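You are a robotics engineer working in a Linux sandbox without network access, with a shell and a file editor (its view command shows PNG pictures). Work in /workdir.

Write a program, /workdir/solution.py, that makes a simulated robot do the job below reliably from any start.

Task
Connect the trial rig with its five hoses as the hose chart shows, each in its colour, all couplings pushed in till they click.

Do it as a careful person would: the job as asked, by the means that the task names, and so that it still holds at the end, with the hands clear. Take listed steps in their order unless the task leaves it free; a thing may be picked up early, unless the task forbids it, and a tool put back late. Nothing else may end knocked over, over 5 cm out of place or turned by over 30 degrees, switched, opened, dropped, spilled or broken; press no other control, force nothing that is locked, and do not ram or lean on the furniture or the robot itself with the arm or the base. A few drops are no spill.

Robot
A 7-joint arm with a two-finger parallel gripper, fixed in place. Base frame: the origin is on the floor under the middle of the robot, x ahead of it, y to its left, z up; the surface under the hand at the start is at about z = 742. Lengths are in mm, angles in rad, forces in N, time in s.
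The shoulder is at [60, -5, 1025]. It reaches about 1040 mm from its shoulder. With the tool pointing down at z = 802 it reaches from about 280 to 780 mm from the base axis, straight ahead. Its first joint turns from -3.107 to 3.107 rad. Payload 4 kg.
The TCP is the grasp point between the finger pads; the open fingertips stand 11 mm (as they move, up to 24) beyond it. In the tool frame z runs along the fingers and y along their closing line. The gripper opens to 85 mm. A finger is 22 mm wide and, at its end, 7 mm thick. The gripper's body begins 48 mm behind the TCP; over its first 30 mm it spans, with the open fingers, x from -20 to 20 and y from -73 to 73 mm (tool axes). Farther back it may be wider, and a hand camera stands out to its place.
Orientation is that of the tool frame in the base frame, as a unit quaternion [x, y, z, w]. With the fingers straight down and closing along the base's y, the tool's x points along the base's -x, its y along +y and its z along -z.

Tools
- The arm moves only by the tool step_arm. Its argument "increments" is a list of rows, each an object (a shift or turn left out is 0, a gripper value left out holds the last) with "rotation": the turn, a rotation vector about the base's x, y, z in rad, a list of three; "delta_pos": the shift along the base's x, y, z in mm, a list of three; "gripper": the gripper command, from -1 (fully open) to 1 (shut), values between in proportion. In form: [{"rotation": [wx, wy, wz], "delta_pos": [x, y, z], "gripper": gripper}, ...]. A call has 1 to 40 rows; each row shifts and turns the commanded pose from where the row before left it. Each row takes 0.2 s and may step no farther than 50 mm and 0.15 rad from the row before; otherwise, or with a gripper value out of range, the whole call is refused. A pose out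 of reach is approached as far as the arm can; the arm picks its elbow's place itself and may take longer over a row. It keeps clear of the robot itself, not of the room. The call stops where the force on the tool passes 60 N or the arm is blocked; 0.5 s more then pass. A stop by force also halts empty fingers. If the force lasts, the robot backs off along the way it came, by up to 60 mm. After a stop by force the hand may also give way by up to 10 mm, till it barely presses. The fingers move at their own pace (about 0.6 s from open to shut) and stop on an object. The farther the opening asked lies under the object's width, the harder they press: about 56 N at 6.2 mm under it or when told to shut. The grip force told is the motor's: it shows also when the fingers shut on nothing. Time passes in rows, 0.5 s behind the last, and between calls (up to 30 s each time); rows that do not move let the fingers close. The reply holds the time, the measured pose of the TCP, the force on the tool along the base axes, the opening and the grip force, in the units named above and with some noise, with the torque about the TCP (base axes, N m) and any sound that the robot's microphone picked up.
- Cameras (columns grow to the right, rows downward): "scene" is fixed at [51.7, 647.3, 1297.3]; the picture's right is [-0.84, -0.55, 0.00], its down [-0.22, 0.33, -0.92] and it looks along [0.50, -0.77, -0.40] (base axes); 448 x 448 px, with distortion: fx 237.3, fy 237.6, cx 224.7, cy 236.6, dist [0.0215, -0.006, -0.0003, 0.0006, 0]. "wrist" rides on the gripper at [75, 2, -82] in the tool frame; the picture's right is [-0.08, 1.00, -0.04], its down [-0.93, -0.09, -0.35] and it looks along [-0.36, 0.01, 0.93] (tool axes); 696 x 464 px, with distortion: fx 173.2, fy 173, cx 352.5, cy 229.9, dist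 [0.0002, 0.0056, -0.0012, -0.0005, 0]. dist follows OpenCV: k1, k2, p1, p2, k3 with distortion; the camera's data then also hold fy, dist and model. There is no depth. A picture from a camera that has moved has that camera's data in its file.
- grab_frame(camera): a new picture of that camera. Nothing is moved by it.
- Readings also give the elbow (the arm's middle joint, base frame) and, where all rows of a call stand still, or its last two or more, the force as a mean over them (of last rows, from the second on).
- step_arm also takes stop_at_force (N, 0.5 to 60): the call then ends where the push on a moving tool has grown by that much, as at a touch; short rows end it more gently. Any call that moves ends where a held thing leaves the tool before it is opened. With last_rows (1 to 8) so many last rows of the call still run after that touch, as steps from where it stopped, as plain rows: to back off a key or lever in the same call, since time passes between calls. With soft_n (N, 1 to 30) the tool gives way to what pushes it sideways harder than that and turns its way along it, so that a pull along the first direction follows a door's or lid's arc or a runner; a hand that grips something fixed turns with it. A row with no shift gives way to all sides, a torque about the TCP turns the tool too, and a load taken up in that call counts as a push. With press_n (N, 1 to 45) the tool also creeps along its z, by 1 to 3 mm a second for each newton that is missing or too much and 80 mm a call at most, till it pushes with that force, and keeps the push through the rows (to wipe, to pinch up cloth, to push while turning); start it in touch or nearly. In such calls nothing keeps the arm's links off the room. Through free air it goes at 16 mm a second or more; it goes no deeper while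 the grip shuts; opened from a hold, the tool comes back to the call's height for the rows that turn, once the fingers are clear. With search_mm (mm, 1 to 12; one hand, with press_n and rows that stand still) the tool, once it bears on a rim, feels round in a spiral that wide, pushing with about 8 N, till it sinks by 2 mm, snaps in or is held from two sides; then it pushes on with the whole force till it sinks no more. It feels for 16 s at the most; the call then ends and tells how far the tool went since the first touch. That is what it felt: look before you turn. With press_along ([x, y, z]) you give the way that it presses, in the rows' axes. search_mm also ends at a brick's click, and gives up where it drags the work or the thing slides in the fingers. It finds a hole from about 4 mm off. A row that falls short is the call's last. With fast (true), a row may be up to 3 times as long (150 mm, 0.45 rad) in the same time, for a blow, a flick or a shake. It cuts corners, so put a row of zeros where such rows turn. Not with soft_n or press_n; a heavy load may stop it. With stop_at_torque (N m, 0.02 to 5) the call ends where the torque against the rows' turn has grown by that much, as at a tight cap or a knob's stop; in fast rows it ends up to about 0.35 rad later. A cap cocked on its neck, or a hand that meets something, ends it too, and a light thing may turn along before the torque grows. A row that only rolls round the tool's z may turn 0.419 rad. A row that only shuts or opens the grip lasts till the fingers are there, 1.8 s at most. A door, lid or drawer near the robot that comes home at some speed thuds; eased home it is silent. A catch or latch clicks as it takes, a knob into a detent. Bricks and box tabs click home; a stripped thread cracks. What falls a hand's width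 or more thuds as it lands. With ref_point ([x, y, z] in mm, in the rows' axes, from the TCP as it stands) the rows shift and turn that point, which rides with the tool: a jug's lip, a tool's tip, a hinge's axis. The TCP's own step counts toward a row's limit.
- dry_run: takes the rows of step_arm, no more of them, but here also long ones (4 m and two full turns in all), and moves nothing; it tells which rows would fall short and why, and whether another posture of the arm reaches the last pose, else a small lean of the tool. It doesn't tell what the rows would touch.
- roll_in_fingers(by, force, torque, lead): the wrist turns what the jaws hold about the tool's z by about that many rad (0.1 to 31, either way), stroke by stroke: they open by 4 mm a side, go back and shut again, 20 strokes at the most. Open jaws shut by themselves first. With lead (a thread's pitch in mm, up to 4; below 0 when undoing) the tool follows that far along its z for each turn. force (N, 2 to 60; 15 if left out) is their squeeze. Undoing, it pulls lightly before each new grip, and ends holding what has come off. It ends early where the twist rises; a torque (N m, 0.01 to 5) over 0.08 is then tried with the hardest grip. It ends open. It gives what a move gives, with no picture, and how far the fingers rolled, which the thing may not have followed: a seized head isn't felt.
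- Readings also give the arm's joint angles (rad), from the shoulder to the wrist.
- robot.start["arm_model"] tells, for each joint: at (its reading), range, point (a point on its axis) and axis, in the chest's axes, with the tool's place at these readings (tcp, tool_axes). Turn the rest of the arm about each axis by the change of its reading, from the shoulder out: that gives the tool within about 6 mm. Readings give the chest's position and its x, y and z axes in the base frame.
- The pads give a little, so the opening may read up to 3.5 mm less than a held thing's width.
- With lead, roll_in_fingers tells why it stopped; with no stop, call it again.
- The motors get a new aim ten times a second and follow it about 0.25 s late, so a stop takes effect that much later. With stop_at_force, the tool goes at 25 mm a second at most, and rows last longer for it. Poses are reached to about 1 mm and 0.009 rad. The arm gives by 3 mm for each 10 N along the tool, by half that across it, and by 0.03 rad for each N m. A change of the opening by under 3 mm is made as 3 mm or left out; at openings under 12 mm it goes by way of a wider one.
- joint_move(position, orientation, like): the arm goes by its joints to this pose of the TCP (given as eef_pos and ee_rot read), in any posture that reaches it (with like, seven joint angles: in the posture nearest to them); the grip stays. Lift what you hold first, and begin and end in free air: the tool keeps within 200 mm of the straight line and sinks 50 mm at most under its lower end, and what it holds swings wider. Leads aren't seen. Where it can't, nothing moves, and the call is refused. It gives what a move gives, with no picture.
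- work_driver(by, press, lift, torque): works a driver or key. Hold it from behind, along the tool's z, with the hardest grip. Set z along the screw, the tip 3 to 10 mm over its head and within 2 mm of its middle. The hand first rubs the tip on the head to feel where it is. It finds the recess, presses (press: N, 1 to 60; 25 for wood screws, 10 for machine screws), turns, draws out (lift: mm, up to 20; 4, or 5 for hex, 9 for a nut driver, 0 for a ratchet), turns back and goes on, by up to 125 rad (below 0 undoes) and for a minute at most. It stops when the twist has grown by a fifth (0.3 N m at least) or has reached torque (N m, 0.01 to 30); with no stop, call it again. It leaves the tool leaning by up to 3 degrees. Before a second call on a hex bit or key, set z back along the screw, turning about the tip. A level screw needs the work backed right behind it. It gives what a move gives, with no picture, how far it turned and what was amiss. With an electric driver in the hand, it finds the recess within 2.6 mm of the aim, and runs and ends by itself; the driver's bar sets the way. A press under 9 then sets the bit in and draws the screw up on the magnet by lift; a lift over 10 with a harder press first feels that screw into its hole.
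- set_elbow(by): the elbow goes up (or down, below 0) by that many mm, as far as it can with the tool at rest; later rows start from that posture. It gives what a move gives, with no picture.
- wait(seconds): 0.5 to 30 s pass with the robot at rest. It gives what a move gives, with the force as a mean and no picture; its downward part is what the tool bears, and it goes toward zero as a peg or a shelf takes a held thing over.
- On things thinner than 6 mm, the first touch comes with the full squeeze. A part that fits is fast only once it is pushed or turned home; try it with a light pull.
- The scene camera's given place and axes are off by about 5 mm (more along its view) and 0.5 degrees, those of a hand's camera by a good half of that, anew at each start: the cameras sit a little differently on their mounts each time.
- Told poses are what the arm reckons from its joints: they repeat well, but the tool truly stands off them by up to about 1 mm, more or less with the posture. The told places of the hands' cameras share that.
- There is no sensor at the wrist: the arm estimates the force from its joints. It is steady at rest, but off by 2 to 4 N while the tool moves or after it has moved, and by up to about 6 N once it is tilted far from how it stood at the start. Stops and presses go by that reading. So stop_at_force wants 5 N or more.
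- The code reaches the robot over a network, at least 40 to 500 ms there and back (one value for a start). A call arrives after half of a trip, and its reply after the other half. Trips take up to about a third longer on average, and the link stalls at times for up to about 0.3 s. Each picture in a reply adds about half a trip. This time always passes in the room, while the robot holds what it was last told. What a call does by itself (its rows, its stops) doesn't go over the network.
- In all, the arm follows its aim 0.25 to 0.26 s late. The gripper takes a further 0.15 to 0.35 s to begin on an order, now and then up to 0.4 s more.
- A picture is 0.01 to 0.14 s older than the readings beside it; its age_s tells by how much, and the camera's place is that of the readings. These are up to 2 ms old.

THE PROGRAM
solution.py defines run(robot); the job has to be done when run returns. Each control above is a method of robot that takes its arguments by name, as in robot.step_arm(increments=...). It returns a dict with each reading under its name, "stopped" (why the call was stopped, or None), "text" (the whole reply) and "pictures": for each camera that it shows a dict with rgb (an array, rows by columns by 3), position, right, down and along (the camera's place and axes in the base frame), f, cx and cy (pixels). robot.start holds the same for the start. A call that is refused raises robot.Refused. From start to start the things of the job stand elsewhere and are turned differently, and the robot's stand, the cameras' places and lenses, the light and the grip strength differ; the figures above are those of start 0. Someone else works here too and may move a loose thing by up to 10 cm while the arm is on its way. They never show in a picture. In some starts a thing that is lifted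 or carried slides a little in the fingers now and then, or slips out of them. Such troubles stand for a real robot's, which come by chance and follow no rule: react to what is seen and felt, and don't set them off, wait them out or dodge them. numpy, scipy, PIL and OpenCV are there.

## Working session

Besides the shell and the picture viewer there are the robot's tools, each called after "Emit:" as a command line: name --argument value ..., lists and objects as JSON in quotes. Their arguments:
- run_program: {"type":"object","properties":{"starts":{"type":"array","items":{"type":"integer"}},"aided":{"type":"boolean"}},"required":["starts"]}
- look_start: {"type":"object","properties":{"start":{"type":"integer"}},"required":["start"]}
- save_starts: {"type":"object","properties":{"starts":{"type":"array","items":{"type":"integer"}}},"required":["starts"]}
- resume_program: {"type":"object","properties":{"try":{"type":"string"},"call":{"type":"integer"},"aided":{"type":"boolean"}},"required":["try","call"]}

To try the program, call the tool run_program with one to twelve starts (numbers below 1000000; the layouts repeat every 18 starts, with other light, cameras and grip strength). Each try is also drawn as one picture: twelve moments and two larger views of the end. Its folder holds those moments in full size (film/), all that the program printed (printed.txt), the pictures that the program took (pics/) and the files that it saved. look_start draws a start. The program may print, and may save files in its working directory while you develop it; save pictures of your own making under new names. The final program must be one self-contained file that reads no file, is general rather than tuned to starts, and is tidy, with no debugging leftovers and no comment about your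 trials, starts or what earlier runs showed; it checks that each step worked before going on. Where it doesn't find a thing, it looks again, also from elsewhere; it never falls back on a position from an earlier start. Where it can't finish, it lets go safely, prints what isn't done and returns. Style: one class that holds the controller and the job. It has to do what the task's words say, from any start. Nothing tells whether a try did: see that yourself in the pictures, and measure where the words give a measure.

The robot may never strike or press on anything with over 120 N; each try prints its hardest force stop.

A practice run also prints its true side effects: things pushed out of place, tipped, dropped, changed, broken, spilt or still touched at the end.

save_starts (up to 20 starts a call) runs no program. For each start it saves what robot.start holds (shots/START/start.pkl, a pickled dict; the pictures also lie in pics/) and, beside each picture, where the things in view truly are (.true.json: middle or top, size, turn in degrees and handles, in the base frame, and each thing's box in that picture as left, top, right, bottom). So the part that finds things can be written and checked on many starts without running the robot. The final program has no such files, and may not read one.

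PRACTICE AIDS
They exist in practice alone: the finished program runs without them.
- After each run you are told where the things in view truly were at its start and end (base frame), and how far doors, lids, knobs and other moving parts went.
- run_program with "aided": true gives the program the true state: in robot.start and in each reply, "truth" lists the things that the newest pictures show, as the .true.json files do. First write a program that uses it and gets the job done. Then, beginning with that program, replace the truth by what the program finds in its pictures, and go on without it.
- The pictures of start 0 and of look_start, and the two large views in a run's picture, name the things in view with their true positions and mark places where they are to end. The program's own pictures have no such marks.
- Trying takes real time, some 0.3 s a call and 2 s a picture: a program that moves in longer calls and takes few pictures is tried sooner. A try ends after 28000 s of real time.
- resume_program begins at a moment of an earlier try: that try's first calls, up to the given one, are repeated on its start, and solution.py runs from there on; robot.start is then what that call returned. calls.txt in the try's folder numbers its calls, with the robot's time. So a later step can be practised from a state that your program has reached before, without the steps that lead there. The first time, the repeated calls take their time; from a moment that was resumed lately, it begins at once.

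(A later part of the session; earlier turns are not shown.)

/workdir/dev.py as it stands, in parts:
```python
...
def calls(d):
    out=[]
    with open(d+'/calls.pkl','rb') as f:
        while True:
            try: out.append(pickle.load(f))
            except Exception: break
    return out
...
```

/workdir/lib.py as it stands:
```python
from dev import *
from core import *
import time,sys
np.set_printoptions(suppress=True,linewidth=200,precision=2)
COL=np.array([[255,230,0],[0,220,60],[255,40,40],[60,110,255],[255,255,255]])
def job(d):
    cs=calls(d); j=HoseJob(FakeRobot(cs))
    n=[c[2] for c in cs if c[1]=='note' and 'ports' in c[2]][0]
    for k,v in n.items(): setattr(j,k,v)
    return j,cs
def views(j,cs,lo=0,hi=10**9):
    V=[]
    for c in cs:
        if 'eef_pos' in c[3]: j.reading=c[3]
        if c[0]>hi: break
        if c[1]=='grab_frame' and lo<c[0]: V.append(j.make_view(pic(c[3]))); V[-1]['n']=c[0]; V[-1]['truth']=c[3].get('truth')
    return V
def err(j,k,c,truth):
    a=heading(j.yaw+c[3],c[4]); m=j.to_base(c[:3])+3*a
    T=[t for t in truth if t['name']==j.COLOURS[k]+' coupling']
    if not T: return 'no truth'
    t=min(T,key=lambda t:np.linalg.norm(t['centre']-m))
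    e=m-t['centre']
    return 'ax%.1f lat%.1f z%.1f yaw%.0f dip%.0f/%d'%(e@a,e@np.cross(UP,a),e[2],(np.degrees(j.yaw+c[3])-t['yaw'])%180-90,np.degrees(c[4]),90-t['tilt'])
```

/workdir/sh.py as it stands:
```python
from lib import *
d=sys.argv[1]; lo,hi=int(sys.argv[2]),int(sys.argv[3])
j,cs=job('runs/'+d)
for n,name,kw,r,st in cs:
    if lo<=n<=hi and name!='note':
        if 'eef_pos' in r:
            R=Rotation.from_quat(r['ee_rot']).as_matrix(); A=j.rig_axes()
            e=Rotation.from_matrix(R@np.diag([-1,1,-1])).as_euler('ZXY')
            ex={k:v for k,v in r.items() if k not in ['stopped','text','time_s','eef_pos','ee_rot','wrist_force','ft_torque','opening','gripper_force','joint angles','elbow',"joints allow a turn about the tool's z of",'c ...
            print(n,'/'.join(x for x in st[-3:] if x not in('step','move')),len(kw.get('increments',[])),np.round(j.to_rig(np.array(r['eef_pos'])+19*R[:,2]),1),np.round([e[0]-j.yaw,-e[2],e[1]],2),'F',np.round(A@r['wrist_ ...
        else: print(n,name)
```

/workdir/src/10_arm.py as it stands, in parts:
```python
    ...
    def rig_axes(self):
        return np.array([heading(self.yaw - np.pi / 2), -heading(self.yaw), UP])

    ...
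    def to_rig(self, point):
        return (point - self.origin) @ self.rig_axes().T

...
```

View /workdir/start0/pics/000_scene.png

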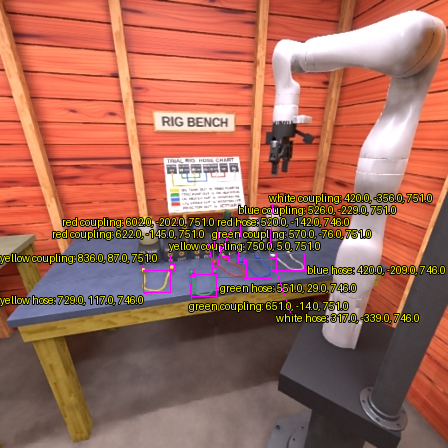

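```bash
cd /workdir && for d in runs/011_*; do echo == $d; cut -c1-150 $d/log.txt | head -48; done
```

```text
== runs/011_start0
[29 t61] plan [('green', [1, 4]), ('blue', [2, 5]), ('yellow', [0, 3]), ('red', [6, 8]), ('white', [7, 9])] f 173.2
[57 t117] take yellow [94. 71.  8.] [-0.26  0.03] shi -3.0 beh 0.0 lea 0.2 ope 30.2 gap 20.0 wid 16.3 F55 ok
[61 t138]   park 825 70 ok
[95 t203] take red [347.  36.   8.] [0.42 0.  ] shi -3.0 beh 0.0 lea 0.2 ope 30.2 gap 20.0 wid 16.3 F55 ok
[99 t223]   park 980 70 ok
[135 t294] take green [276. 145.   8.] [-0.3  0. ] shi -3.0 beh 0.0 lea 0.3 ope 30.2 gap 19.4 wid 16.3 F55 ok
[142 t330]     search [3.7, -3.4, 1.2] 
[151 t341]   plug 4 peak 35 ok
[187 t406] take green [193.  29.   8.] [0.24 0.  ] shi -3.0 beh 0.0 lea 0.3 ope 30.2 gap 13.8 wid 16.3 F55 ok
[193 t438]     search [2.1, -3.9, 0.0] 
[205 t455]     STOP stopped in row 2: the arm was blocked; the commanded pose is now the measured one
[207 t456]   plug 1 peak 39 FAIL None
[243 t519] take green [94. 15. 41.] [ 0.03 -0.05] shi -3.0 beh 0.0 lea 0.3 ope 30.2 gap 18.5 wid 16.3 F55 ok
[256 t538]     STOP stopped in row 2: the arm was blocked; the commanded pose is now the measured one
[258 t539]   plug 1 peak 39 FAIL None
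[294 t604] take green [94. 14. 40.] [-0.   -0.05] shi -3.0 beh 0.0 lea 0.3 ope 30.2 gap 19.2 wid 16.3 F55 ok
[303 t616]   plug 1 peak 28 ok
[339 t681] take blue [418.  72.   8.] [0.26 0.  ] shi -3.0 beh 0.0 lea 0.3 ope 30.2 gap 19.6 wid 16.3 F55 ok
[346 t715]     search [2.7, -2.1, -0.2] it sank and bears again, or is h
[360 t734]     STOP stopped in row 2: the arm was blocked; the commanded pose is now the measured one
[362 t736]   plug 2 peak 37 FAIL None
[398 t797] take blue [146.  16.  40.] [-0.   -0.01] shi -3.0 beh 0.0 lea 0.3 ope 30.2 gap 16.0 wid 16.3 F55 ok
[411 t816]     STOP stopped in row 2: the arm was blocked; the commanded pose is now the measured one
[413 t817]   plug 2 peak 38 FAIL None
[449 t880] take blue [145.  16.  40.] [0.02 0.  ] shi -3.0 beh 0.0 lea 0.3 ope 30.2 gap 15.3 wid 16.3 F55 ok
[462 t898]     STOP stopped in row 2: the arm was blocked; the commanded pose is now the measured one
[464 t900]   plug 2 peak 38 FAIL None
[500 t964] take blue [146.  15.  40.] [-0.01 -0.04] shi -3.0 beh 0.0 lea 0.3 ope 30.2 gap 15.7 wid 16.3 F55 ok
[513 t982]     STOP stopped in row 2: the arm was blocked; the commanded pose is now the measured one
[515 t984]   plug 2 peak 39 FAIL None
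[551 t1046] take blue [145.  16.  40.] [-0.01  0.  ] shi -3.0 beh 0.0 lea 0.3 ope 30.2 gap 15.5 wid 16.3 F55 ok
[564 t1064]     STOP stopped in row 2: the arm was blocked; the commanded pose is now the measured one
[566 t1066]   plug 2 peak 39 FAIL None
[602 t1130] take blue [145.  15.  40.] [-0.04 -0.04] shi -3.0 beh 0.0 lea 0.3 ope 30.2 gap 14.6 wid 16.7 F55 ok
[615 t1148]     STOP stopped in row 2: the arm was blocked; the commanded pose is now the measured one
[617 t1150]   plug 2 peak 39 FAIL None
[653 t1211] take blue [145.  15.  40.] [-0.04 -0.04] shi -3.0 beh 0.0 lea 0.3 ope 30.2 gap 14.6 wid 16.3 F55 ok
[666 t1229]     STOP stopped in row 2: the arm was blocked; the commanded pose is now the measured one
[668 t1231]   plug 2 peak 39 FAIL None
[704 t1293] take blue [145.  14.  40.] [-0.06 -0.06] shi -3.0 beh 0.0 lea 0.2 ope 30.2 gap 13.8 wid 16.3 F55 ok
[716 t1310]     STOP stopped in row 2: the arm was blocked; the commanded pose is now the measured one
[718 t1311]   plug 2 peak 38 FAIL None
[754 t1377] take blue [145.  14.  40.] [-0.06 -0.05] shi -3.0 beh 0.0 lea 0.2 ope 30.2 gap 14.3 wid 16.3 F56 ok
[762 t1387]   plug 2 peak 25 ok
[798 t1452] take blue [210.  28.   8.] [-0.02  0.  ] shi -3.0 beh 0.0 lea 0.3 ope 30.2 gap 5.6 wid 16.3 F55 ok
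[804 t1486]     search [3.1, -2.3, 0.3] 
[816 t1503]     STOP stopped in row 2: the arm was blocked; the commanded pose is now the measured one
[818 t1504]   plug 5 peak 47 FAIL None
== runs/011_start13
[27 t45] plan [('green', [1, 4]), ('red', [2, 5]), ('yellow', [0, 3]), ('blue', [6, 8]), ('white', [7, 9])] f 198.6
[55 t89] take yellow [75. 54.  8.] [-0.31 -0.01] shi -3.0 beh 0.0 lea 0.3 ope 30.2 gap 19.9 wid 16.3 F74 ok
[59 t102]   park 40 70 ok
[87 t146] take red [398. 106.   8.] [ 0.18 -0.01] shi -3.0 beh 0.0 lea 0.3 ope 30.2 gap 19.3 wid 16.3 F73 ok
[91 t162]   park 690 70 ok
[121 t208] take green [238.  58.   8.] [-0.18  0.  ] shi -3.0 beh 0.0 lea 0.3 ope 30.2 gap 19.3 wid 0.0 F58 FAIL None
[143 t233] survey: not whole ['yellow']
[171 t269] survey: not whole ['yellow', 'white']
[179 t292] take green [179.  46.   8.] [-0.21  0.  ] shi -3.0 beh 0.0 lea 0.3 ope 30.2 gap 15.9 wid 0.0 F53 FAIL None
[201 t318] survey: not whole ['yellow']
[229 t355] survey: not whole ['yellow', 'red', 'blue', 'white']
[235 t378]     STOP stopped in row 5: the force on the tool changed by as much as was asked; the commanded pos
[235 t378] take green [238.  57.   8.] [-0.2  0. ] shi -9.0 beh 0.0 lea 0.3 ope 30.2 gap 20.0 wid -1.0 F0 FAIL stopped in row 5: the force on the tool
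[257 t401] survey: not whole ['yellow']
[285 t436] survey: not whole ['yellow', 'red', 'blue']
[293 t461] take green [179.  45.   8.] [-0.2  0. ] shi -9.0 beh 0.0 lea 0.3 ope 30.2 gap 16.5 wid 0.0 F59 FAIL None
[315 t486] survey: not whole ['yellow', 'white']
[343 t525] survey: not whole ['green', 'red', 'blue']
[351 t551] take yellow [ 18.  56. -15.] [-0.24 -0.33] shi -3.0 beh 0.0 lea 0.2 ope 30.2 gap 12.4 wid 0.0 F58 FAIL None
[368 t570]     STOP stopped in row 5: the arm was blocked (hand on something outside); the commanded pose is n
[370 t571]     STOP stopped in row 5: the arm was blocked (hand on something outside); the commanded pose is n
[372 t573]     STOP stopped in row 5: the force on the tool passed its limit at 60 N (the readings are from af
[373 t573] survey: not whole ['yellow', 'green', 'red', 'blue', 'white']
[401 t614] survey: not whole ['yellow', 'white']
[409 t640] take green [179.  46.   8.] [-0.21  0.  ] shi -3.0 beh 0.0 lea 0.3 ope 30.2 gap 19.3 wid 0.0 F58 FAIL None
[431 t665] survey: not whole ['yellow', 'white']
[444 t689]     STOP stopped in row 5: the arm was blocked (hand on something outside); the commanded pose is n
[459 t703] survey: not whole ['white']
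[467 t727] take green [238.  58.   8.] [-0.2  0. ] shi -3.0 beh 0.0 lea 0.3 ope 30.2 gap 19.7 wid 0.0 F58 FAIL None
[489 t752] survey: not whole ['yellow']
[517 t792] survey: not whole ['white']
[525 t815] take green [238.  58.   8.] [-0.19  0.  ] shi -9.0 beh 0.0 lea 0.3 ope 30.2 gap 20.0 wid 0.0 F58 FAIL None
[547 t841] survey: not whole ['yellow']
[575 t881] survey: not whole ['yellow', 'white']
[583 t905] take green [179.  46.   8.] [-0.21  0.  ] shi -9.0 beh 0.0 lea 0.3 ope 30.2 gap 20.0 wid 0.0 F58 FAIL None
[605 t929] survey: not whole ['yellow']
== runs/011_start2
[27 t48] plan [('blue', [1, 4]), ('green', [2, 5]), ('yellow', [0, 3]), ('red', [6, 8]), ('white', [7, 9])] f 218.0
[55 t93] take yellow [ 61. 222.   8.] [ 0.26 -0.  ] shi -3.0 beh 0.0 lea 0.3 ope 30.2 gap 19.0 wid 16.5 F52 ok
[59 t107]   park -50 70 ok
[89 t151] take yellow [ 60. 112.   8.] [-0.77  0.  ] shi -3.0 beh 0.0 lea 0.2 ope 30.2 gap 20.0 wid 15.9 F52 ok
[93 t165]   park 43 70 ok
[123 t209] take green [235. 158.   9.] [-0.15  0.05] shi -3.0 beh 0.0 lea 0.5 ope 20.2 gap -0.8 wid 15.9 F52 ok
[127 t227]   park 676 70 ok
[157 t276] take red [263.  53.   8.] [-0.39  0.  ] shi -3.0 beh 0.0 lea 0.2 ope 30.2 gap 20.0 wid 15.9 F52 ok
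[161 t295]   park 808 70 ok
[195 t349] take white [624. 122.   8.] [-0.14  0.  ] shi -3.0 beh 0.0 lea 0.2 ope 30.2 gap 15.7 wid 15.9 F52 ok
[199 t364]     STOP stopped in row 8: the force on the tool changed by as much as was asked; the commanded pos
[199 t364]   park 417 70 FAIL stopped in row 8: the force on the tool changed by as much as was asked; the commanded pose now lies on the row's line, 
[233 t417] take blue [341.  60.   8.] [-0.23  0.  ] shi -25.0 beh 0.0 lea 0.2 ope 23.0 gap 2.1 wid 9.9 F52 ok
[237 t431]   park 472 70 ok
[271 t488] take blue [551.  94.   9.] [-0.1   0.07] shi -3.0 beh 0.0 lea 0.3 ope 30.2 gap 19.9 wid 15.9 F52 ok
[278 t525]     search [0.9, -1.0, 0.2] 
[287 t533]   plug 4 peak 32 ok
[317 t585]     STOP stopped in row 9: the force on the tool changed by as much as was asked; the commanded pos
[317 t585] take blue [256.  21.   8.] [-0.66  0.  ] shi -9.0 beh 0.0 lea 0.6 ope 24.2 gap 2.6 wid -1.0 F1 FAIL stopped in row 9: the force on the tool
[351 t639] take blue [256.  22.   8.] [-0.63  0.  ] shi -9.0 beh 0.0 lea 0.6 ope 20.2 gap 2.1 wid 15.9 F52 ok
[352 t642]     STOP stopped in row 3: the force on the tool changed by as much as was asked; the commanded pos
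[352 t642]   plug 1 peak 32 FAIL stopped in row 3: the force on the tool changed by as much as was asked; the commanded pose now lies on the row's lin
[386 t697] take blue [255.  22.   8.] [-0.55  0.03] shi -9.0 beh 0.0 lea 0.6 ope 20.2 gap 1.0 wid 16.5 F52 ok
[392 t721]     search [6.7, 3.0, 0.6] it sank and bears again, or is h
[410 t741]     STOP stopped in row 2: the arm was blocked (hand on something outside); the commanded pose is n
[412 t742]   plug 1 peak 47 FAIL None
[415 t748]     HEARD thud
[446 t795] take blue [146.  33.  10.] [0.25 0.12] shi -3.0 beh 0.0 lea 0.3 ope 30.2 gap 18.5 wid 15.9 F52 ok
[452 t824]     search [1.3, -0.8, 0.0] 
[462 t833]   plug 1 peak 35 ok
[496 t887] take white [411.  85.   8.] [-0.25  0.  ] shi -14.0 beh 0.0 lea 0.3 ope 24.2 gap 2.5 wid 15.9 F53 ok
[500 t900]   park 487 70 ok
[534 t955] take green [676.  71.   8.] [-0.05  0.  ] shi -3.0 beh 0.0 lea 0.3 ope 30.2 gap 20.0 wid 15.9 F52 ok
[541 t993]     search [1.4, -2.1, 2.5] 
[556 t1009]   plug 2 peak 42 ok
[590 t1064] take green [221.  33.   9.] [-0.21  0.04] shi -3.0 beh 0.0 lea 0.2 ope 30.2 gap 4.1 wid 15.9 F52 ok
[596 t1092]     search [2.2, -0.2, 2.0] it sank and bears again, or is h
[611 t1108]     STOP stopped in row 2: the arm was blocked; the commanded pose is now the measured one
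[613 t1109]   plug 5 peak 43 FAIL None
[647 t1163] take green [342.  19.  40.] [-0.08 -0.06] shi -3.0 beh 0.0 lea 0.2 ope 30.2 gap 19.7 wid 15.9 F52 ok
[661 t1178]   plug 5 peak 50 FAIL None
[695 t1229] take green [342.  19.  39.] [-0.06 -0.03] shi -3.0 beh 0.0 lea 0.3 ope 30.2 gap 19.7 wid 15.9 F52 ok
[710 t1246]     STOP stopped in row 2: the arm was blocked; the commanded pose is now the measured one
[712 t1247]   plug 5 peak 49 FAIL None
[746 t1299] take green [343.  17.  39.] [-0.01  0.03] shi -3.0 beh 0.0 lea 0.2 ope 30.2 gap 20.0 wid 15.9 F52 ok
[760 t1315]     STOP stopped in row 2: the arm was blocked; the commanded pose is now the measured one
[762 t1316]   plug 5 peak 43 FAIL None
[796 t1368] take green [344.  16.  40.] [0.02 0.01] shi -3.0 beh 0.0 lea 0.3 ope 30.2 gap 18.5 wid 15.9 F52 ok
== runs/011_start4
[27 t53] plan [('blue', [1, 4]), ('green', [2, 5]), ('yellow', [0, 3]), ('red', [6, 8]), ('white', [7, 9])] f 214.3
[55 t100] take yellow [ 88. 148.   8.] [-0.98  0.03] shi -3.0 beh 0.0 lea 0.2 ope 30.2 gap 19.7 wid 17.0 F44 ok
[59 t120]   park 750 70 ok
[91 t175] take white [586.  84.   8.] [-1.21  0.03] shi -3.0 beh 0.0 lea 0.2 ope 30.2 gap 17.4 wid 16.3 F44 ok
[95 t191]   park 902 70 ok
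[131 t252] take green [138.  54.   8.] [0.46 0.  ] shi -3.0 beh 0.0 lea 0.2 ope 30.2 gap 20.0 wid 16.6 F44 ok
[135 t266]   park -30 70 ok
[171 t321] take blue [416.  90.   8.] [0.13 0.  ] shi -3.0 beh 0.0 lea 0.3 ope 30.2 gap 9.2 wid 16.6 F44 ok
[178 t351]     search [5.6, -1.1, 2.8] it sank and bears again, or is h
[191 t366]     STOP stopped in row 2: the arm was blocked; the commanded pose is now the measured one
[193 t367]   plug 1 peak 42 FAIL None
[227 t420] take blue [93. 18. 40.] [-0.01  0.  ] shi -3.0 beh 0.0 lea 0.3 ope 30.2 gap 17.1 wid 16.3 F44 ok
[240 t435]     STOP stopped in row 2: the arm was blocked; the commanded pose is now the measured one
[242 t436]   plug 1 peak 45 FAIL None
[276 t491] take blue [92. 17. 40.] [0.04 0.08] shi -3.0 beh 0.0 lea 0.3 ope 30.2 gap 18.5 wid 17.0 F45 ok
[289 t506]     STOP stopped in row 2: the arm was blocked; the commanded pose is now the measured one
[291 t507]   plug 1 peak 42 FAIL None
[325 t563] take blue [94. 17. 41.] [ 0.04 -0.01] shi -3.0 beh 0.0 lea 0.3 ope 30.2 gap 17.2 wid 17.0 F44 ok
[338 t578]     STOP stopped in row 2: the arm was blocked; the commanded pose is now the measured one
[340 t579]   plug 1 peak 42 FAIL None
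[374 t632] take blue [94. 17. 41.] [-0.05 -0.03] shi -3.0 beh 0.0 lea 0.3 ope 30.2 gap 16.4 wid 17.0 F44 ok
[387 t647]     STOP stopped in row 2: the arm was blocked; the commanded pose is now the measured one
[389 t648]   plug 1 peak 43 FAIL None
[423 t701] take blue [92. 17. 40.] [-0.03 -0.  ] shi -3.0 beh 0.0 lea 0.3 ope 30.2 gap 16.8 wid 16.3 F44 ok
[435 t714]     STOP stopped in row 2: the arm was blocked; the commanded pose is now the measured one
[437 t716]   plug 1 peak 43 FAIL None
[471 t768] take blue [92. 17. 41.] [0.   0.03] shi -3.0 beh 0.0 lea 0.2 ope 30.2 gap 17.9 wid 16.6 F44 ok
[484 t783]     STOP stopped in row 2: the arm was blocked; the commanded pose is now the measured one
[486 t784]   plug 1 peak 42 FAIL None
[520 t835] take blue [93. 16. 40.] [-0.03 -0.04] shi -3.0 beh 0.0 lea 0.3 ope 30.2 gap 15.7 wid 16.3 F44 ok
[532 t849]     STOP stopped in row 2: the arm was blocked; the commanded pose is now the measured one
[534 t850]   plug 1 peak 40 FAIL None
[568 t900] take blue [92. 16. 40.] [-0.06 -0.04] shi -3.0 beh 0.0 lea 0.3 ope 30.2 gap 18.3 wid 17.0 F44 ok
[580 t914]     STOP stopped in row 2: the arm was blocked; the commanded pose is now the measured one
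[582 t915]   plug 1 peak 40 FAIL None
[616 t966] take blue [92. 15. 40.] [-0.09 -0.04] shi -3.0 beh 0.0 lea 0.3 ope 30.2 gap 18.1 wid 17.8 F44 ok
[629 t981]     STOP stopped in row 2: the arm was blocked; the commanded pose is now the measured one
[631 t982]   plug 1 peak 42 FAIL None
[665 t1032] take blue [92. 15. 41.] [-0.07 -0.02] shi -3.0 beh 0.0 lea 0.3 ope 30.2 gap 16.8 wid 17.0 F44 ok
[677 t1045]     STOP stopped in row 2: the arm was blocked; the commanded pose is now the measured one
[679 t1046]   plug 1 peak 40 FAIL None
[713 t1097] take blue [91. 15. 40.] [-0.01  0.05] shi -3.0 beh 0.0 lea 0.3 ope 30.2 gap 17.0 wid 16.6 F44 ok
[726 t1112]     STOP stopped in row 2: the arm was blocked; the commanded pose is now the measured one
[728 t1113]   plug 1 peak 40 ok
[762 t1165] take blue [172.  29.   8.] [-0.23  0.  ] shi -3.0 beh 0.0 lea 0.3 ope 30.2 gap 15.0 wid 16.6 F44 ok
[768 t1192]     search [4.0, -0.7, 0.3] it sank and bears again, or is h
[776 t1200]   plug 4 peak 22 ok
[810 t1253] take red [378.  54.   8.] [0.01 0.  ] shi -3.0 beh 0.0 lea 0.2 ope 30.2 gap 20.0 wid 16.6 F44 ok
== runs/011_start8
[27 t48] plan [('blue', [1, 4]), ('green', [2, 5]), ('yellow', [0, 3]), ('red', [6, 8]), ('white', [7, 9])] f 227.6
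[55 t98] take yellow [44. 94.  8.] [0.08 0.  ] shi -3.0 beh 0.0 lea 0.2 ope 30.2 gap 10.8 wid 16.8 F70 ok
[59 t112]   park -50 70 ok
[89 t161] take red [301.  73.   8.] [0.25 0.  ] shi -3.0 beh 0.0 lea 0.2 ope 30.2 gap 20.0 wid 16.8 F70 ok
[93 t178]   park 677 70 ok
[123 t233] take green [185. 140.   8.] [0.17 0.  ] shi 11.0 beh 0.0 lea 0.2 ope 20.2 gap 2.8 wid 16.3 F71 ok
[127 t248]   park 412 70 ok
[159 t301] take blue [474.  96.   8.] [ 0.6  -0.01] shi -3.0 beh 0.0 lea 0.3 ope 30.2 gap 20.0 wid 16.8 F70 ok
[163 t317]   park 202 70 ok
[195 t367] take blue [289.  90.   8.] [-0.32  0.  ] shi -3.0 beh 0.0 lea 0.3 ope 30.2 gap 19.9 wid 16.8 F70 ok
[202 t394]     search [3.4, 0.0, -0.2] it sank and bears again, or is h
[211 t403]   plug 4 peak 23 ok
[243 t456] take blue [202.  28.   8.] [0.16 0.  ] shi -3.0 beh 0.0 lea 0.3 ope 30.2 gap 12.6 wid 16.8 F70 ok
[249 t481]     search [4.0, 0.6, 0.2] it sank and bears again, or is h
[258 t490]   plug 1 peak 24 ok
[290 t544] take green [344.  78.   8.] [0.12 0.  ] shi -3.0 beh 0.0 lea 0.3 ope 30.2 gap 19.9 wid 16.8 F70 ok
[297 t577]     search [4.8, -0.2, 2.5] it sank and bears again, or is h
[310 t592]     STOP stopped in row 2: the arm was blocked; the commanded pose is now the measured one
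[312 t593]   plug 2 peak 37 FAIL None
[344 t645] take green [147.  18.  41.] [ 0.05 -0.03] shi -3.0 beh 0.0 lea 0.3 ope 30.2 gap 16.8 wid 16.8 F70 ok
[357 t661]     STOP stopped in row 2: the arm was blocked; the commanded pose is now the measured one
[359 t662]   plug 2 peak 39 FAIL None
[391 t715] take green [147.  18.  41.] [ 0.06 -0.02] shi -3.0 beh 0.0 lea 0.3 ope 30.2 gap 15.6 wid 16.8 F70 ok
[405 t731]     STOP stopped in row 2: the arm was blocked; the commanded pose is now the measured one
[407 t733]   plug 2 peak 39 FAIL None
[439 t785] take green [148.  17.  41.] [ 0.04 -0.05] shi -3.0 beh 0.0 lea 0.3 ope 30.2 gap 17.6 wid 16.8 F70 ok
[453 t801]     STOP stopped in row 2: the arm was blocked; the commanded pose is now the measured one
[455 t802]   plug 2 peak 42 FAIL None
[487 t854] take green [148.  18.  41.] [ 0.04 -0.03] shi -3.0 beh 0.0 lea 0.3 ope 30.2 gap 14.5 wid 16.8 F71 ok
[501 t871]     STOP stopped in row 2: the arm was blocked; the commanded pose is now the measured one
[503 t872]   plug 2 peak 45 FAIL None
[535 t925] take green [147.  16.  41.] [ 0.05 -0.04] shi -3.0 beh 0.0 lea 0.3 ope 30.2 gap 15.2 wid 16.8 F71 ok
[549 t941]     STOP stopped in row 2: the arm was blocked; the commanded pose is now the measured one
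[551 t943]   plug 2 peak 43 FAIL None
[583 t995] take green [148.  17.  41.] [ 0.03 -0.04] shi -3.0 beh 0.0 lea 0.3 ope 30.2 gap 15.0 wid 16.8 F71 ok
[597 t1012]     STOP stopped in row 2: the arm was blocked; the commanded pose is now the measured one
[599 t1013]   plug 2 peak 41 FAIL None
[631 t1065] take green [147.  17.  41.] [ 0.06 -0.01] shi -3.0 beh 0.0 lea 0.3 ope 30.2 gap 14.8 wid 16.8 F70 ok
[644 t1081]     STOP stopped in row 2: the arm was blocked; the commanded pose is now the measured one
[646 t1082]   plug 2 peak 42 FAIL None
[678 t1131] take green [148.  16.  41.] [ 0.08 -0.01] shi -3.0 beh 0.0 lea 0.3 ope 30.2 gap 14.1 wid 17.2 F70 ok
[692 t1148]     STOP stopped in row 2: the arm was blocked; the commanded pose is now the measured one
[694 t1149]   plug 2 peak 43 FAIL None
[726 t1200] take green [148.  16.  41.] [ 0.07 -0.03] shi -3.0 beh 0.0 lea 0.3 ope 30.2 gap 17.5 wid 17.2 F70 ok
[739 t1216]     STOP stopped in row 2: the arm was blocked; the commanded pose is now the measured one
[741 t1217]   plug 2 peak 43 FAIL None
[773 t1267] take green [148.  16.  41.] [ 0.05 -0.03] shi -3.0 beh 0.0 lea 0.3 ope 30.2 gap 15.5 wid 16.8 F70 ok
[787 t1284]     STOP stopped in row 2: the arm was blocked; the commanded pose is now the measured one
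== runs/011_start9
[28 t46] plan [('green', [1, 4]), ('blue', [2, 5]), ('yellow', [0, 3]), ('red', [6, 8]), ('white', [7, 9])] f 199.5
[56 t90] take red [289. 144.   8.] [0.12 0.  ] shi -3.0 beh 0.0 lea 0.2 ope 30.2 gap 20.0 wid 16.4 F74 ok
[60 t108]   park 670 70 ok
[90 t153] take green [225. 132.   8.] [-0.42  0.  ] shi -3.0 beh 0.0 lea 0.3 ope 30.2 gap 20.0 wid 16.4 F74 ok
[97 t176]     search [4.8, 0.6, 0.0] it sank and bears again, or is h
[104 t182]   plug 4 peak 19 ok
[134 t226] take green [191.  25.   8.] [0.21 0.  ] shi -3.0 beh 0.0 lea 0.3 ope 30.2 gap 15.9 wid 16.4 F74 ok
[140 t256]     search [4.6, 0.3, 1.7] 
[150 t267]     STOP stopped in row 2: the arm was blocked; the commanded pose is now the measured one
[152 t268]   plug 1 peak 33 FAIL None
[182 t312] take green [94. 14. 41.] [ 0.  -0.1] shi -3.0 beh 0.0 lea 0.3 ope 30.2 gap 14.1 wid 16.4 F74 ok
[187 t316]   plug 1 peak 9 ok
[217 t358] take blue [468. 154.   8.] [-0.18  0.01] shi 15.0 beh 0.0 lea -0.1 ope 30.2 gap 0.5 wid 16.1 F74 ok
[221 t371]   park 405 70 ok
[251 t415] take blue [404.  72.   9.] [-0.06 -0.05] shi -3.0 beh 0.0 lea 0.2 ope 30.2 gap 16.5 wid 16.4 F74 ok
[258 t441]     search [4.2, 0.6, 0.3] it sank and bears again, or is h
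[266 t448]   plug 2 peak 18 ok
[296 t493] take blue [218.  27.   8.] [-0.19  0.  ] shi -3.0 beh 0.0 lea 0.3 ope 30.2 gap 4.2 wid 16.1 F74 ok
[302 t522]     search [5.2, 0.1, 0.2] it sank and bears again, or is h
[304 t523]   plug 5 peak 1 ok
[334 t569] take yellow [31. 72.  8.] [-0.31  0.  ] shi -9.0 beh 0.0 lea 0.6 ope 20.2 gap 2.1 wid 16.4 F74 ok
[341 t602]     search [5.5, 1.4, 1.0] 
[345 t605]   plug 0 peak 13 ok
[377 t652] take yellow [80. 25.  8.] [-0.25 -0.03] shi -25.0 beh 0.0 lea 0.4 ope 17.0 gap 2.0 wid 5.2 F72 ok
[381 t662]   park 54 80 ok
[411 t706] take yellow [85. 86.  6.] [-0.31 -0.01] shi 0.0 beh 63.2 lea 0.3 ope 20.0 gap 1.9 wid 4.4 F74 ok
[415 t716]   park 56 80 ok
[445 t760] take yellow [86. 93. 14.] [-0.47 -0.07] shi 0.0 beh 48.6 lea 0.2 ope 20.0 gap 5.3 wid 3.9 F74 ok
[449 t770]   park 50 80 ok
[473 t803] take yellow [ 84. 103.  51.] [-0.35 -0.2 ] shi 0.0 beh 62.0 lea 0.2 ope 20.0 gap 4.6 wid -1.0 F0 FAIL None
[497 t838] take yellow [91. 93. 55.] [-0.36  0.01] shi 0.0 beh 50.0 lea 0.2 ope 20.0 gap 2.0 wid -1.0 F0 FAIL None
[521 t874] take yellow [ 81. 112.  48.] [-0.42 -0.35] shi 0.0 beh 74.0 lea 0.2 ope 20.0 gap 12.5 wid -1.0 F0 FAIL None
[545 t909] take yellow [ 84. 103.  49.] [-0.43 -0.27] shi 0.0 beh 62.5 lea 0.2 ope 20.0 gap 3.3 wid -1.0 F0 FAIL None
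[569 t943] take yellow [89. 91. 54.] [-0.26 -0.02] shi 0.0 beh 50.0 lea 0.3 ope 20.0 gap 1.0 wid -1.0 F0 FAIL None
[599 t985] take yellow [109.  53.  33.] [-0.59  0.7 ] shi -25.0 beh 0.0 lea 0.5 ope 23.0 gap -4.1 wid 4.7 F73 FAIL None
[623 t1020] take yellow [ 84. 105.  50.] [-0.41 -0.17] shi 0.0 beh 64.2 lea 0.2 ope 20.0 gap 4.6 wid -1.0 F0 FAIL None
[647 t1052] take yellow [87. 93. 48.] [-0.41 -0.08] shi 0.0 beh 50.4 lea 0.5 ope 20.0 gap -1.5 wid -1.0 F0 FAIL None
[671 t1085] take yellow [ 77. 121.  46.] [-0.38 -0.24] shi 0.0 beh 86.0 lea 0.3 ope 20.0 gap 15.3 wid -1.0 F0 FAIL None
```

```bash
cd /workdir && python3 - <<'E'
from lib import *
for d in ['011_start13','011_start0','011_start9','011_start2']:
    j,cs=job('runs/'+d)
    prev=None
    for n,name,kw,r,st in cs:
        if 'joint angles' in r:
            q=r['joint angles']; s=q[5]<0
            if s!=prev or n<4: print(d,n,name,st[-3:],np.round(q,2))
            prev=s
E
```

```text
011_start13 0 start ['run'] [ 0.    0.01  0.23  1.37 -0.    1.76 -2.91]
011_start13 1 joint_move ['run', 'run', 'take_posture'] [ 0.04 -0.11 -0.33  2.02 -3.05 -0.94 -0.42]
011_start13 2 step_arm ['move', 'step', 'step'] [ 0.03 -0.08 -0.33  2.1  -3.04 -0.84 -0.42]
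011_start13 88 step_arm ['move', 'step', 'step'] [ 1.68  0.36  1.83  1.8  -0.46  1.17 -2.76]
011_start0 0 start ['run'] [-0.02  0.02  0.47  1.4  -0.01  1.73 -2.65]
011_start0 1 step_arm ['move', 'step', 'step'] [-1.42 -0.63 -1.04  2.   -0.69  1.24 -2.6 ]
011_start0 2 step_arm ['move', 'step', 'step'] [-1.41 -0.64 -1.04  2.01 -0.69  1.24 -2.6 ]
011_start0 3 joint_move ['run', 'run', 'take_posture'] [ 0.07 -0.23 -0.34  2.12 -2.54 -0.48 -0.86]
011_start9 0 start ['run'] [ 1.34  0.11 -0.01  1.46  0.    1.58  1.8 ]
011_start9 1 step_arm ['move', 'step', 'step'] [ 0.92 -0.14  0.45  2.04  0.23  0.97  2.57]
011_start9 2 joint_move ['run', 'run', 'take_posture'] [ 0.06 -0.11 -0.3   2.02 -3.05 -0.95 -0.41]
011_start9 3 step_arm ['move', 'step', 'step'] [ 0.07 -0.08 -0.31  2.1  -3.02 -0.84 -0.44]
011_start2 0 start ['run'] [ 0.36  0.04 -0.22  1.42  0.01  1.69  2.56]
011_start2 1 joint_move ['run', 'run', 'take_posture'] [ 0.05 -0.11 -0.32  2.02 -3.05 -0.94 -0.42]
011_start2 2 step_arm ['move', 'step', 'step'] [ 0.05 -0.08 -0.32  2.1  -3.04 -0.84 -0.42]
011_start2 14 step_arm ['move', 'step', 'step'] [ 1.    0.54  0.91  2.24 -2.25  0.2  -1.35]
011_start2 16 step_arm ['move', 'step', 'step'] [ 0.29  0.73 -0.08  1.32 -2.62 -1.25 -0.65]
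```

```bash
cd /workdir && cat > sh2.py <<'E'
from lib import *
def show(d,lo,hi,j=None):
  if j is None: j,cs=job('runs/'+d)
  else: cs=calls('runs/'+d)
  for n,name,kw,r,st in cs:
    if lo<=n<=hi and name!='note' and 'eef_pos' in r:
        R=Rotation.from_quat(r['ee_rot']).as_matrix(); A=j.rig_axes(); p=np.array(r['eef_pos'])+19*R[:,2]
        e=Rotation.from_matrix(R@np.diag([-1,1,-1])).as_euler('ZXY')
        T=[t for t in r.get('truth') or [] if 'coupl' in t['name']]
        t=min(T,key=lambda t:np.linalg.norm(t['centre']-p),default=None)
        M=np.array(r['ft_torque'])-np.cross(0.019*R[:,2],r['wrist_force'])
        with np.printoptions(precision=3):
          print(n,np.round(j.to_rig(p),1),np.round([e[0]-j.yaw,-e[2],e[1]],3),'F',np.round(A@r['wrist_force']).astype(int),'M',np.round(A@M,2),t and (np.round(j.to_rig(np.array(t['centre'])),1).tolist(),t.get('tilt'),round((t['yaw']-np.degrees(j.yaw))%180-90,1)),r.get('heard',''),(r['stopped'] or '')[18:34])
if __name__=='__main__': show(sys.argv[1],int(sys.argv[2]),int(sys.argv[3]))
E
python3 sh2.py 011_start8 295 312; python3 sh2.py 011_start8 344 359;  python3 sh2.py 011_start8 200 211; python3 - <<'E'
from lib import *
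j,cs=job('runs/011_start8')
print(j.ports)
for c in cs:
    if c[0] in(297,310) and c[1]!='note': print(c[2],c[3]['text']); print([t for t in c[3]['truth'] if 'green' in t['name'] or 'hose' not in t['name'] and 'coupl' not in t['name']])
E
```

```text
295 [146.1  37.1  38.9] [ 0.001  0.299 -0.002] F [-2 -2  1] M [-0.44  0.34 -0.06] ([146.1, 33.2, 38.4], 92, np.float64(-0.3))  
297 [147.8  21.5  39.9] [ 0.028  0.207 -0.027] F [-2  1  2] M [-0.18  0.36 -0.24] ([147.5, 18.2, 39.4], 87, np.float64(1.7))  it sank and bear
298 [147.7  21.6  39.8] [ 0.03   0.205 -0.027] F [0 5 4] M [-0.09  0.32 -0.24] ([147.5, 18.2, 39.4], 87, np.float64(1.7))  
299 [147.8  21.5  40. ] [ 0.029  0.199 -0.03 ] F [ 1 10  4] M [-0.1   0.33 -0.26] ([147.5, 18.2, 39.4], 87, np.float64(1.7))  
300 [147.7  21.5  40.2] [ 0.031  0.193 -0.032] F [ 2 16  4] M [-0.06  0.35 -0.32] ([147.6, 17.2, 39.4], 86, np.float64(1.7))  
301 [147.8  21.4  40.3] [ 0.031  0.187 -0.032] F [ 2 18  4] M [-0.07  0.35 -0.34] ([147.6, 17.2, 39.4], 86, np.float64(1.7))  
302 [147.8  21.2  40.9] [ 0.031  0.181 -0.033] F [ 2 23  4] M [-0.11  0.34 -0.33] ([147.6, 17.2, 39.4], 86, np.float64(2.7))  
303 [147.9  21.3  40.9] [ 0.033  0.172 -0.035] F [ 4 29  5] M [-0.06  0.33 -0.36] ([147.6, 17.2, 39.4], 85, np.float64(2.7))  
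304 [147.9  21.   41. ] [ 0.035  0.17  -0.037] F [ 4 32  4] M [-0.12  0.36 -0.35] ([147.6, 17.2, 39.4], 85, np.float64(2.7))  
305 [147.9  21.   41. ] [ 0.037  0.17  -0.037] F [ 4 36  4] M [ 0.13  0.4  -0.35] ([147.6, 17.2, 39.4], 85, np.float64(2.7))  
306 [148.   21.   40.9] [ 0.035  0.164 -0.037] F [ 5 35  3] M [ 0.05  0.26 -0.24] ([147.6, 17.2, 39.4], 85, np.float64(2.7))  
307 [147.9  21.   41. ] [ 0.034  0.156 -0.032] F [ 4 35  0] M [ 0.01  0.31 -0.27] ([147.6, 17.2, 39.4], 85, np.float64(2.7))  
308 [147.8  20.9  41. ] [ 0.03   0.147 -0.027] F [ 5 37  2] M [ 0.25  0.33 -0.25] ([147.6, 17.2, 39.4], 85, np.float64(1.7))  
309 [147.8  20.9  41. ] [ 0.027  0.139 -0.022] F [ 4 37  2] M [ 0.25  0.35 -0.26] ([147.6, 17.2, 39.4], 85, np.float64(1.7))  
310 [147.7  20.5  40.9] [ 0.021  0.133 -0.02 ] F [1 3 0] M [ 0.15  0.2  -0.27] ([147.6, 17.2, 39.4], 86, np.float64(1.7))  the arm was bloc
312 [147.7  20.6  40.9] [ 0.021  0.131 -0.019] F [1 4 1] M [ 0.12  0.16 -0.27] ([147.6, 17.2, 39.4], 85, np.float64(1.7))  
345 [147.8  20.7  36.7] [ 0.049  0.292 -0.001] F [3 5 4] M [-0.18  0.17  0.01] ([147.6, 17.2, 38.4], 88, np.float64(2.7))  
346 [147.9  20.6  36.8] [ 0.049  0.288 -0.002] F [3 8 4] M [-0.19  0.17 -0.02] ([147.6, 17.2, 38.4], 88, np.float64(2.7))  
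347 [147.9  20.6  36.9] [ 0.051  0.284 -0.   ] F [ 3 13  3] M [-0.18  0.17 -0.04] ([147.6, 17.2, 38.4], 88, np.float64(2.7))  
348 [148.   20.7  37.1] [ 0.053  0.275 -0.002] F [ 4 18  3] M [-0.1   0.14 -0.06] ([147.6, 17.2, 38.4], 87, np.float64(2.7))  
349 [148.2  20.6  36.9] [ 0.053  0.271 -0.002] F [ 4 21  3] M [-0.06  0.12 -0.07] ([147.6, 17.2, 39.4], 87, np.float64(2.7))  
350 [148.2  20.5  37. ] [ 0.057  0.267 -0.002] F [ 3 25  3] M [-0.07  0.14 -0.08] ([147.6, 17.2, 39.4], 87, np.float64(2.7))  
351 [148.3  20.5  37.1] [ 0.059  0.264 -0.002] F [ 3 30  4] M [-0.01  0.14 -0.09] ([147.6, 17.2, 39.4], 87, np.float64(3.7))  
352 [148.3  20.4  37.3] [ 0.061  0.257 -0.004] F [ 4 35  4] M [ 0.    0.13 -0.08] ([147.6, 17.2, 39.4], 86, np.float64(3.7))  
353 [148.3  20.4  37.3] [ 0.061  0.253 -0.001] F [ 4 38  4] M [ 0.14  0.14 -0.04] ([147.6, 17.2, 39.4], 86, np.float64(3.7))  
354 [148.4  20.4  37.4] [0.057 0.25  0.001] F [ 3 38  3] M [0.3  0.16 0.01] ([147.6, 17.2, 39.4], 86, np.float64(3.7))  
355 [148.4  20.4  37.5] [0.052 0.244 0.005] F [ 3 39  3] M [0.45 0.23 0.03] ([147.6, 17.2, 39.4], 86, np.float64(3.7))  
356 [148.2  20.3  37.6] [0.048 0.238 0.007] F [ 3 39  3] M [0.54 0.27 0.09] ([147.7, 16.3, 39.4], 86, np.float64(2.7))  
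357 [148.   20.2  37.5] [0.038 0.232 0.009] F [2 0 3] M [-0.24  0.1  -0.07] ([147.7, 16.3, 39.4], 86, np.float64(2.7))  the arm was bloc
359 [148.1  20.2  37.6] [0.04  0.234 0.009] F [0 0 3] M [-0.19  0.12 -0.11] ([147.7, 16.3, 39.4], 86, np.float64(2.7))  
200 [272.3  36.8  37.6] [-0.     0.298  0.004] F [-1  0  1] M [-0.42  0.08 -0.01] ([271.7, 32.7, 36.4], 90, np.float64(-0.3))  
202 [272.2  21.3  38.6] [0.004 0.3   0.006] F [-2  1  0] M [-0.22  0.33 -0.13] ([272.1, 17.7, 37.4], 91, np.float64(-0.3))  it sank and bear
203 [272.2  21.3  38.7] [0.003 0.298 0.004] F [-1  6  2] M [-0.17  0.33 -0.17] ([272.1, 17.7, 37.4], 90, np.float64(-0.3))  
204 [272.2  21.3  38.7] [0.001 0.292 0.002] F [ 0 10  4] M [-0.12  0.34 -0.18] ([272.1, 17.7, 37.4], 90, np.float64(-0.3))  
205 [272.2  20.6  38.7] [0.005 0.285 0.002] F [ 2 13  4] M [-0.34  0.14 -0.08] ([272.2, 16.7, 37.4], 90, np.float64(-0.3))  
206 [272.3  20.5  38.9] [0.005 0.279 0.001] F [ 2 18  5] M [-0.35  0.11 -0.09] ([272.2, 16.7, 38.4], 90, np.float64(0.7))  
207 [272.3  18.9  39.1] [0.005 0.275 0.001] F [ 2 21  4] M [-0.16  0.05 -0.14] ([272.3, 15.7, 38.4], 89, np.float64(0.7))  
208 [272.4  16.2  39.3] [0.007 0.273 0.001] F [-2 20  1] M [-0.18  0.37 -0.24] ([271.5, 12.6, 38.4], 89, np.float64(0.7))  
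209 [272.4  14.8  39. ] [ 0.005  0.273 -0.001] F [ 0 24  3] M [-0.08  0.27 -0.24] ([271.7, 10.6, 38.4], 89, np.float64(0.7)) snap 
211 [272.4  14.8  39. ] [ 0.005  0.273 -0.001] F [-2  1  1] M [-0.07  0.22 -0.17] ([271.7, 10.6, 38.4], 89, np.float64(0.7))  
[  0.    93.53 146.95 218.75 272.15 343.31 395.86 448.22 536.03 646.41]
{'increments': [{}, {}], 'press_n': 9, 'search_mm': 5, 'press_along': [0.9957530296833269, 0.09206467224986777, -0.0]} time_s: 577.4
eef_pos: [528.8, 355.4, 807.0]
ee_rot: [-0.061, 0.993, -0.007, 0.104]
wrist_force: [-0.9, 2.0, 2.3]
mean force: [-7.22, 1.07, 1.06]
ft_torque: [-0.34, 0.15, -0.23]
opening: 16.8
gripper_force: 70.8
joint angles: [0.332, 0.935, -0.721, 1.473, -2.208, -0.939, -1.25]
elbow: [379.9, 103.0, 1278.0]
joints allow a turn about the tool's z of: [2.269, -4.363]
the tool went since the first touch: [4.8, -0.2, 2.5]
chest position: [0.1, 0.1, 1024.9]
chest axes: [[1.0, 0.0, 0.0], [0.0, 1.0, 0.0], [0.0, 0.0, 1.0]]
stopped in row 2: it sank and bears again, or is held from two sides; the commanded pose is now the measured one
[{'name': 'green hose', 'centre': [435.0, 322.0, 778.0], 'corners': [[382.0, 344.0, 783.0], [386.0, 295.0, 773.0], [505.0, 291.0, 757.0], [514.0, 353.0, 789.0]], 'top_z': 793.0}, {'name': 'green coupling', 'centre': [527.0, 292.0, 756.0], 'size': [17.0, 17.0, 47.0], 'yaw': 90.0, 'tilt': 87, 'foot_top_z': [745.0, 767.0]}, {'name': 'green coupling', 'centre': [536.0, 356.0, 788.0], 'size': [17.0, 17.0, 47.0], 'yaw': 97.0, 'tilt': 87, 'foot_top_z': [777.0, 798.0]}]
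{'increments': [{'delta_pos': [1.5345093469238165, -0.30405073512672126, 0.252]}, {'delta_pos': [1.5345093469238165, -0.30405073512672126, 0.252]}]} time_s: 592.5
eef_pos: [531.2, 355.7, 808.3]
ee_rot: [-0.057, 0.996, -0.006, 0.067]
wrist_force: [-3.4, -0.9, 0.1]
ft_torque: [-0.2, -0.1, -0.27]
opening: 16.8
gripper_force: 70.4
joint angles: [0.309, 0.976, -0.757, 1.382, -2.285, -1.023, -1.152]
elbow: [392.0, 98.1, 1264.1]
joints allow a turn about the tool's z of: [2.443, -4.363]
chest position: [-0.2, 0.0, 1024.9]
chest axes: [[1.0, -0.0001, 0.0001], [0.0001, 1.0, 0.0], [-0.0001, 0.0, 1.0]]
stops so far: 1
stopped in row 2: the arm was blocked; the commanded pose is now the measured one
[{'name': 'green hose', 'centre': [436.0, 322.0, 780.0], 'corners': [[383.0, 345.0, 786.0], [387.0, 295.0, 775.0], [505.0, 291.0, 758.0], [515.0, 354.0, 790.0]], 'top_z': 795.0}, {'name': 'green coupling', 'centre': [528.0, 291.0, 756.0], 'size': [17.0, 17.0, 47.0], 'yaw': 90.0, 'tilt': 86, 'foot_top_z': [744.0, 768.0]}, {'name': 'green coupling', 'centre': [537.0, 356.0, 788.0], 'size': [17.0, 17.0, 47.0], 'yaw': 97.0, 'tilt': 86, 'foot_top_z': [777.0, 799.0]}]
```

```bash
cd /workdir && cat > tq.py <<'E'
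from lib import *
def fk(model,q):
    P=np.array(model['point'],float); A=np.array(model['axis'],float); tcp=np.array(model['tcp'],float)
    for i in range(7):
        R=Rotation.from_rotvec(A[i]*(q[i]-model['at'][i])).as_matrix()
        P[i+1:]=(P[i+1:]-P[i])@R.T+P[i]; A[i+1:]=A[i+1:]@R.T; tcp=(tcp-P[i])@R.T+P[i]
    return P,A,tcp
if __name__=='__main__':
  for d in ['011_start0','011_start2','011_start4','011_start8','011_start9']:
    j,cs=job('runs/'+d); m=cs[0][3]['arm_model']; cs=[c for c in cs if c[1]!='note']
    if d[-1]=='0': print(m['range'])
    k=0
    for a,b in zip(cs,cs[1:]):
        if 'blocked' in str(b[3].get('stopped')) and 'push_home' in b[4]:
            r=a[3]; P,A,tcp=fk(m,r['joint angles']); F=np.array(r['wrist_force'])
            tau=[A[i]@(np.cross((tcp-P[i])/1000,F)+r['ft_torque']) for i in range(7)]
            k+=1
            if k<4: print(d,a[0],round(np.linalg.norm(F)),np.round(tau,1),np.round(r['joint angles'],2))
E
python3 tq.py; python3 sh.py 011_start13 86 92; python3 - <<'E'
from lib import *
j,cs=job('runs/011_start13')
print(j.origin,j.yaw,j.shoulder,j.to_rig(j.shoulder))
for c in cs:
    if 80<=c[0]<=92 and 'joint angles' in c[3]: print(c[0],np.round(c[3]['joint angles'],2))
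for d in ['011_start0','011_start2','011_start4','011_start8','011_start9','009_start3','009_start5','008_start1','008_start22','008_start26','008_start28']:
    try:
        j,cs=job('runs/'+d); print(d,np.round(j.to_rig(j.shoulder)),round(j.yaw,2))
    except Exception as e: print(d,'-')
E
```

```text
[[-3.05433, 3.05433], [-2.19911, 2.19911], [-3.05433, 3.05433], [0.03491, 2.53073], [-3.05433, 3.05433], [-2.04204, 2.04204], [-3.05433, 3.05433]]
011_start0 204 39 [14.7  5.9 -9.8 14.6 -8.5 -7.4 -0.2] [-0.18  1.14 -0.56  0.89 -2.4  -1.06 -1.1 ]
011_start0 255 39 [14.4  5.5 -9.3 13.6 -8.3 -7.9 -0.6] [-0.13  1.17 -0.52  0.81 -2.42 -1.13 -1.06]
011_start0 359 37 [12.4  5.9 -8.4 13.9 -8.4 -7.  -0.2] [-0.26  1.12 -0.62  0.98 -2.33 -1.11 -1.13]
011_start2 409 48 [ 15.7   6.1 -14.2  17.6  -7.6  -2.7   0.2] [ 0.5   0.93 -0.25  1.43 -2.15 -0.67 -1.48]
011_start2 610 43 [ 7.3 10.2 -4.1 20.8 -8.8 -8.8  0.2] [-0.24  0.96 -0.71  1.46 -2.34 -0.97 -0.8 ]
011_start2 709 49 [ 6.9 10.6 -4.2 24.5 -8.3 -8.7  0.5] [-0.23  0.88 -0.63  1.62 -2.26 -0.75 -0.99]
011_start4 190 42 [13.7  8.3 -7.9 15.9 -8.7 -8.8  0.1] [ 0.34  1.21 -0.69  0.79 -2.37 -1.22 -0.86]
011_start4 239 45 [13.   7.  -8.1 17.3 -8.3 -8.4  0.2] [ 0.34  1.14 -0.62  0.99 -2.3  -1.04 -1.04]
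011_start4 288 42 [13.9  7.7 -8.1 15.3 -9.  -8.6 -0.2] [ 0.33  1.22 -0.71  0.78 -2.35 -1.23 -0.84]
011_start8 309 37 [ 9.4  7.4 -6.5 16.2 -8.8 -6.  -0.2] [ 0.32  0.97 -0.74  1.39 -2.29 -1.01 -1.15]
011_start8 356 39 [10.8  7.1 -8.4 17.3 -8.1 -4.3  0.2] [ 0.33  0.91 -0.67  1.53 -2.22 -0.84 -1.25]
011_start8 404 40 [10.8  6.5 -8.7 17.5 -8.  -5.1  0.2] [ 0.36  0.89 -0.62  1.52 -2.26 -0.82 -1.21]
011_start9 149 34 [12.4  5.4 -9.8 12.5 -8.2 -4.9 -0.1] [ 0.67  1.05 -0.55  1.1  -2.42 -1.06 -1.21]
86 set_opening 1 [398.5 108.    8.3] [0.18 0.3  0.  ] F [ 0. -3.  4.] o 16.3  
87 grab_frame
88  20 [399.6 109.9 310.3] [0.18 0.3  0.  ] F [ 0. -2. -1.] o 16.3  
89  15 [690.5  73.5 309.4] [0.   0.29 0.  ] F [-2. -2.  0.] o 16.3  
90  20 [690.1  73.2  40.4] [0.   0.29 0.  ] F [-2. -2.  2.] o 16.3  
91  8 [690.4  72.8  11.7] [0.   0.29 0.  ] F [-0. -2.  1.] o 16.3  
92 set_opening 1 [690.3  73.   11.5] [0.   0.29 0.  ] F [-0. -2.  1.] o 26.9  
[582.66 503.52 749.8 ] -0.04074601906277346 [  59.9   -5.3 1024.6] [529.69 501.6  274.8 ]
80 [-0.29  0.34 -0.74  2.26 -2.39 -0.44 -0.91]
82 [-0.06  0.45 -0.48  2.28 -2.12 -0.3  -1.16]
83 [ 0.22  0.54 -0.1   2.29 -1.79 -0.1  -1.49]
84 [ 0.23  0.55 -0.09  2.29 -1.78 -0.09 -1.5 ]
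85 [ 0.2   0.6  -0.13  2.28 -1.34 -0.11 -1.93]
86 [ 0.18  0.6  -0.16  2.28 -1.31 -0.14 -1.97]
88 [ 1.68  0.36  1.83  1.8  -0.46  1.17 -2.76]
89 [ 0.49  0.3   1.32  1.66 -0.53  1.22 -2.26]
90 [ 0.06  0.68  0.82  2.11 -1.26  0.66 -1.52]
91 [ 0.02  0.74  0.75  2.12 -1.39  0.63 -1.4 ]
92 [ 0.02  0.74  0.75  2.12 -1.39  0.62 -1.4 ]
011_start0 [576. 562. 282.] -0.76
011_start2 [463. 572. 290.] -0.11
011_start4 [463. 620. 292.] -0.04
011_start8 [464. 524. 276.] 0.09
011_start9 [546. 493. 285.] 0.08
009_start3 [443. 627. 292.] -0.03
009_start5 [596. 532. 294.] -0.04
008_start1 -
008_start22 -
008_start26 -
008_start28 -
```

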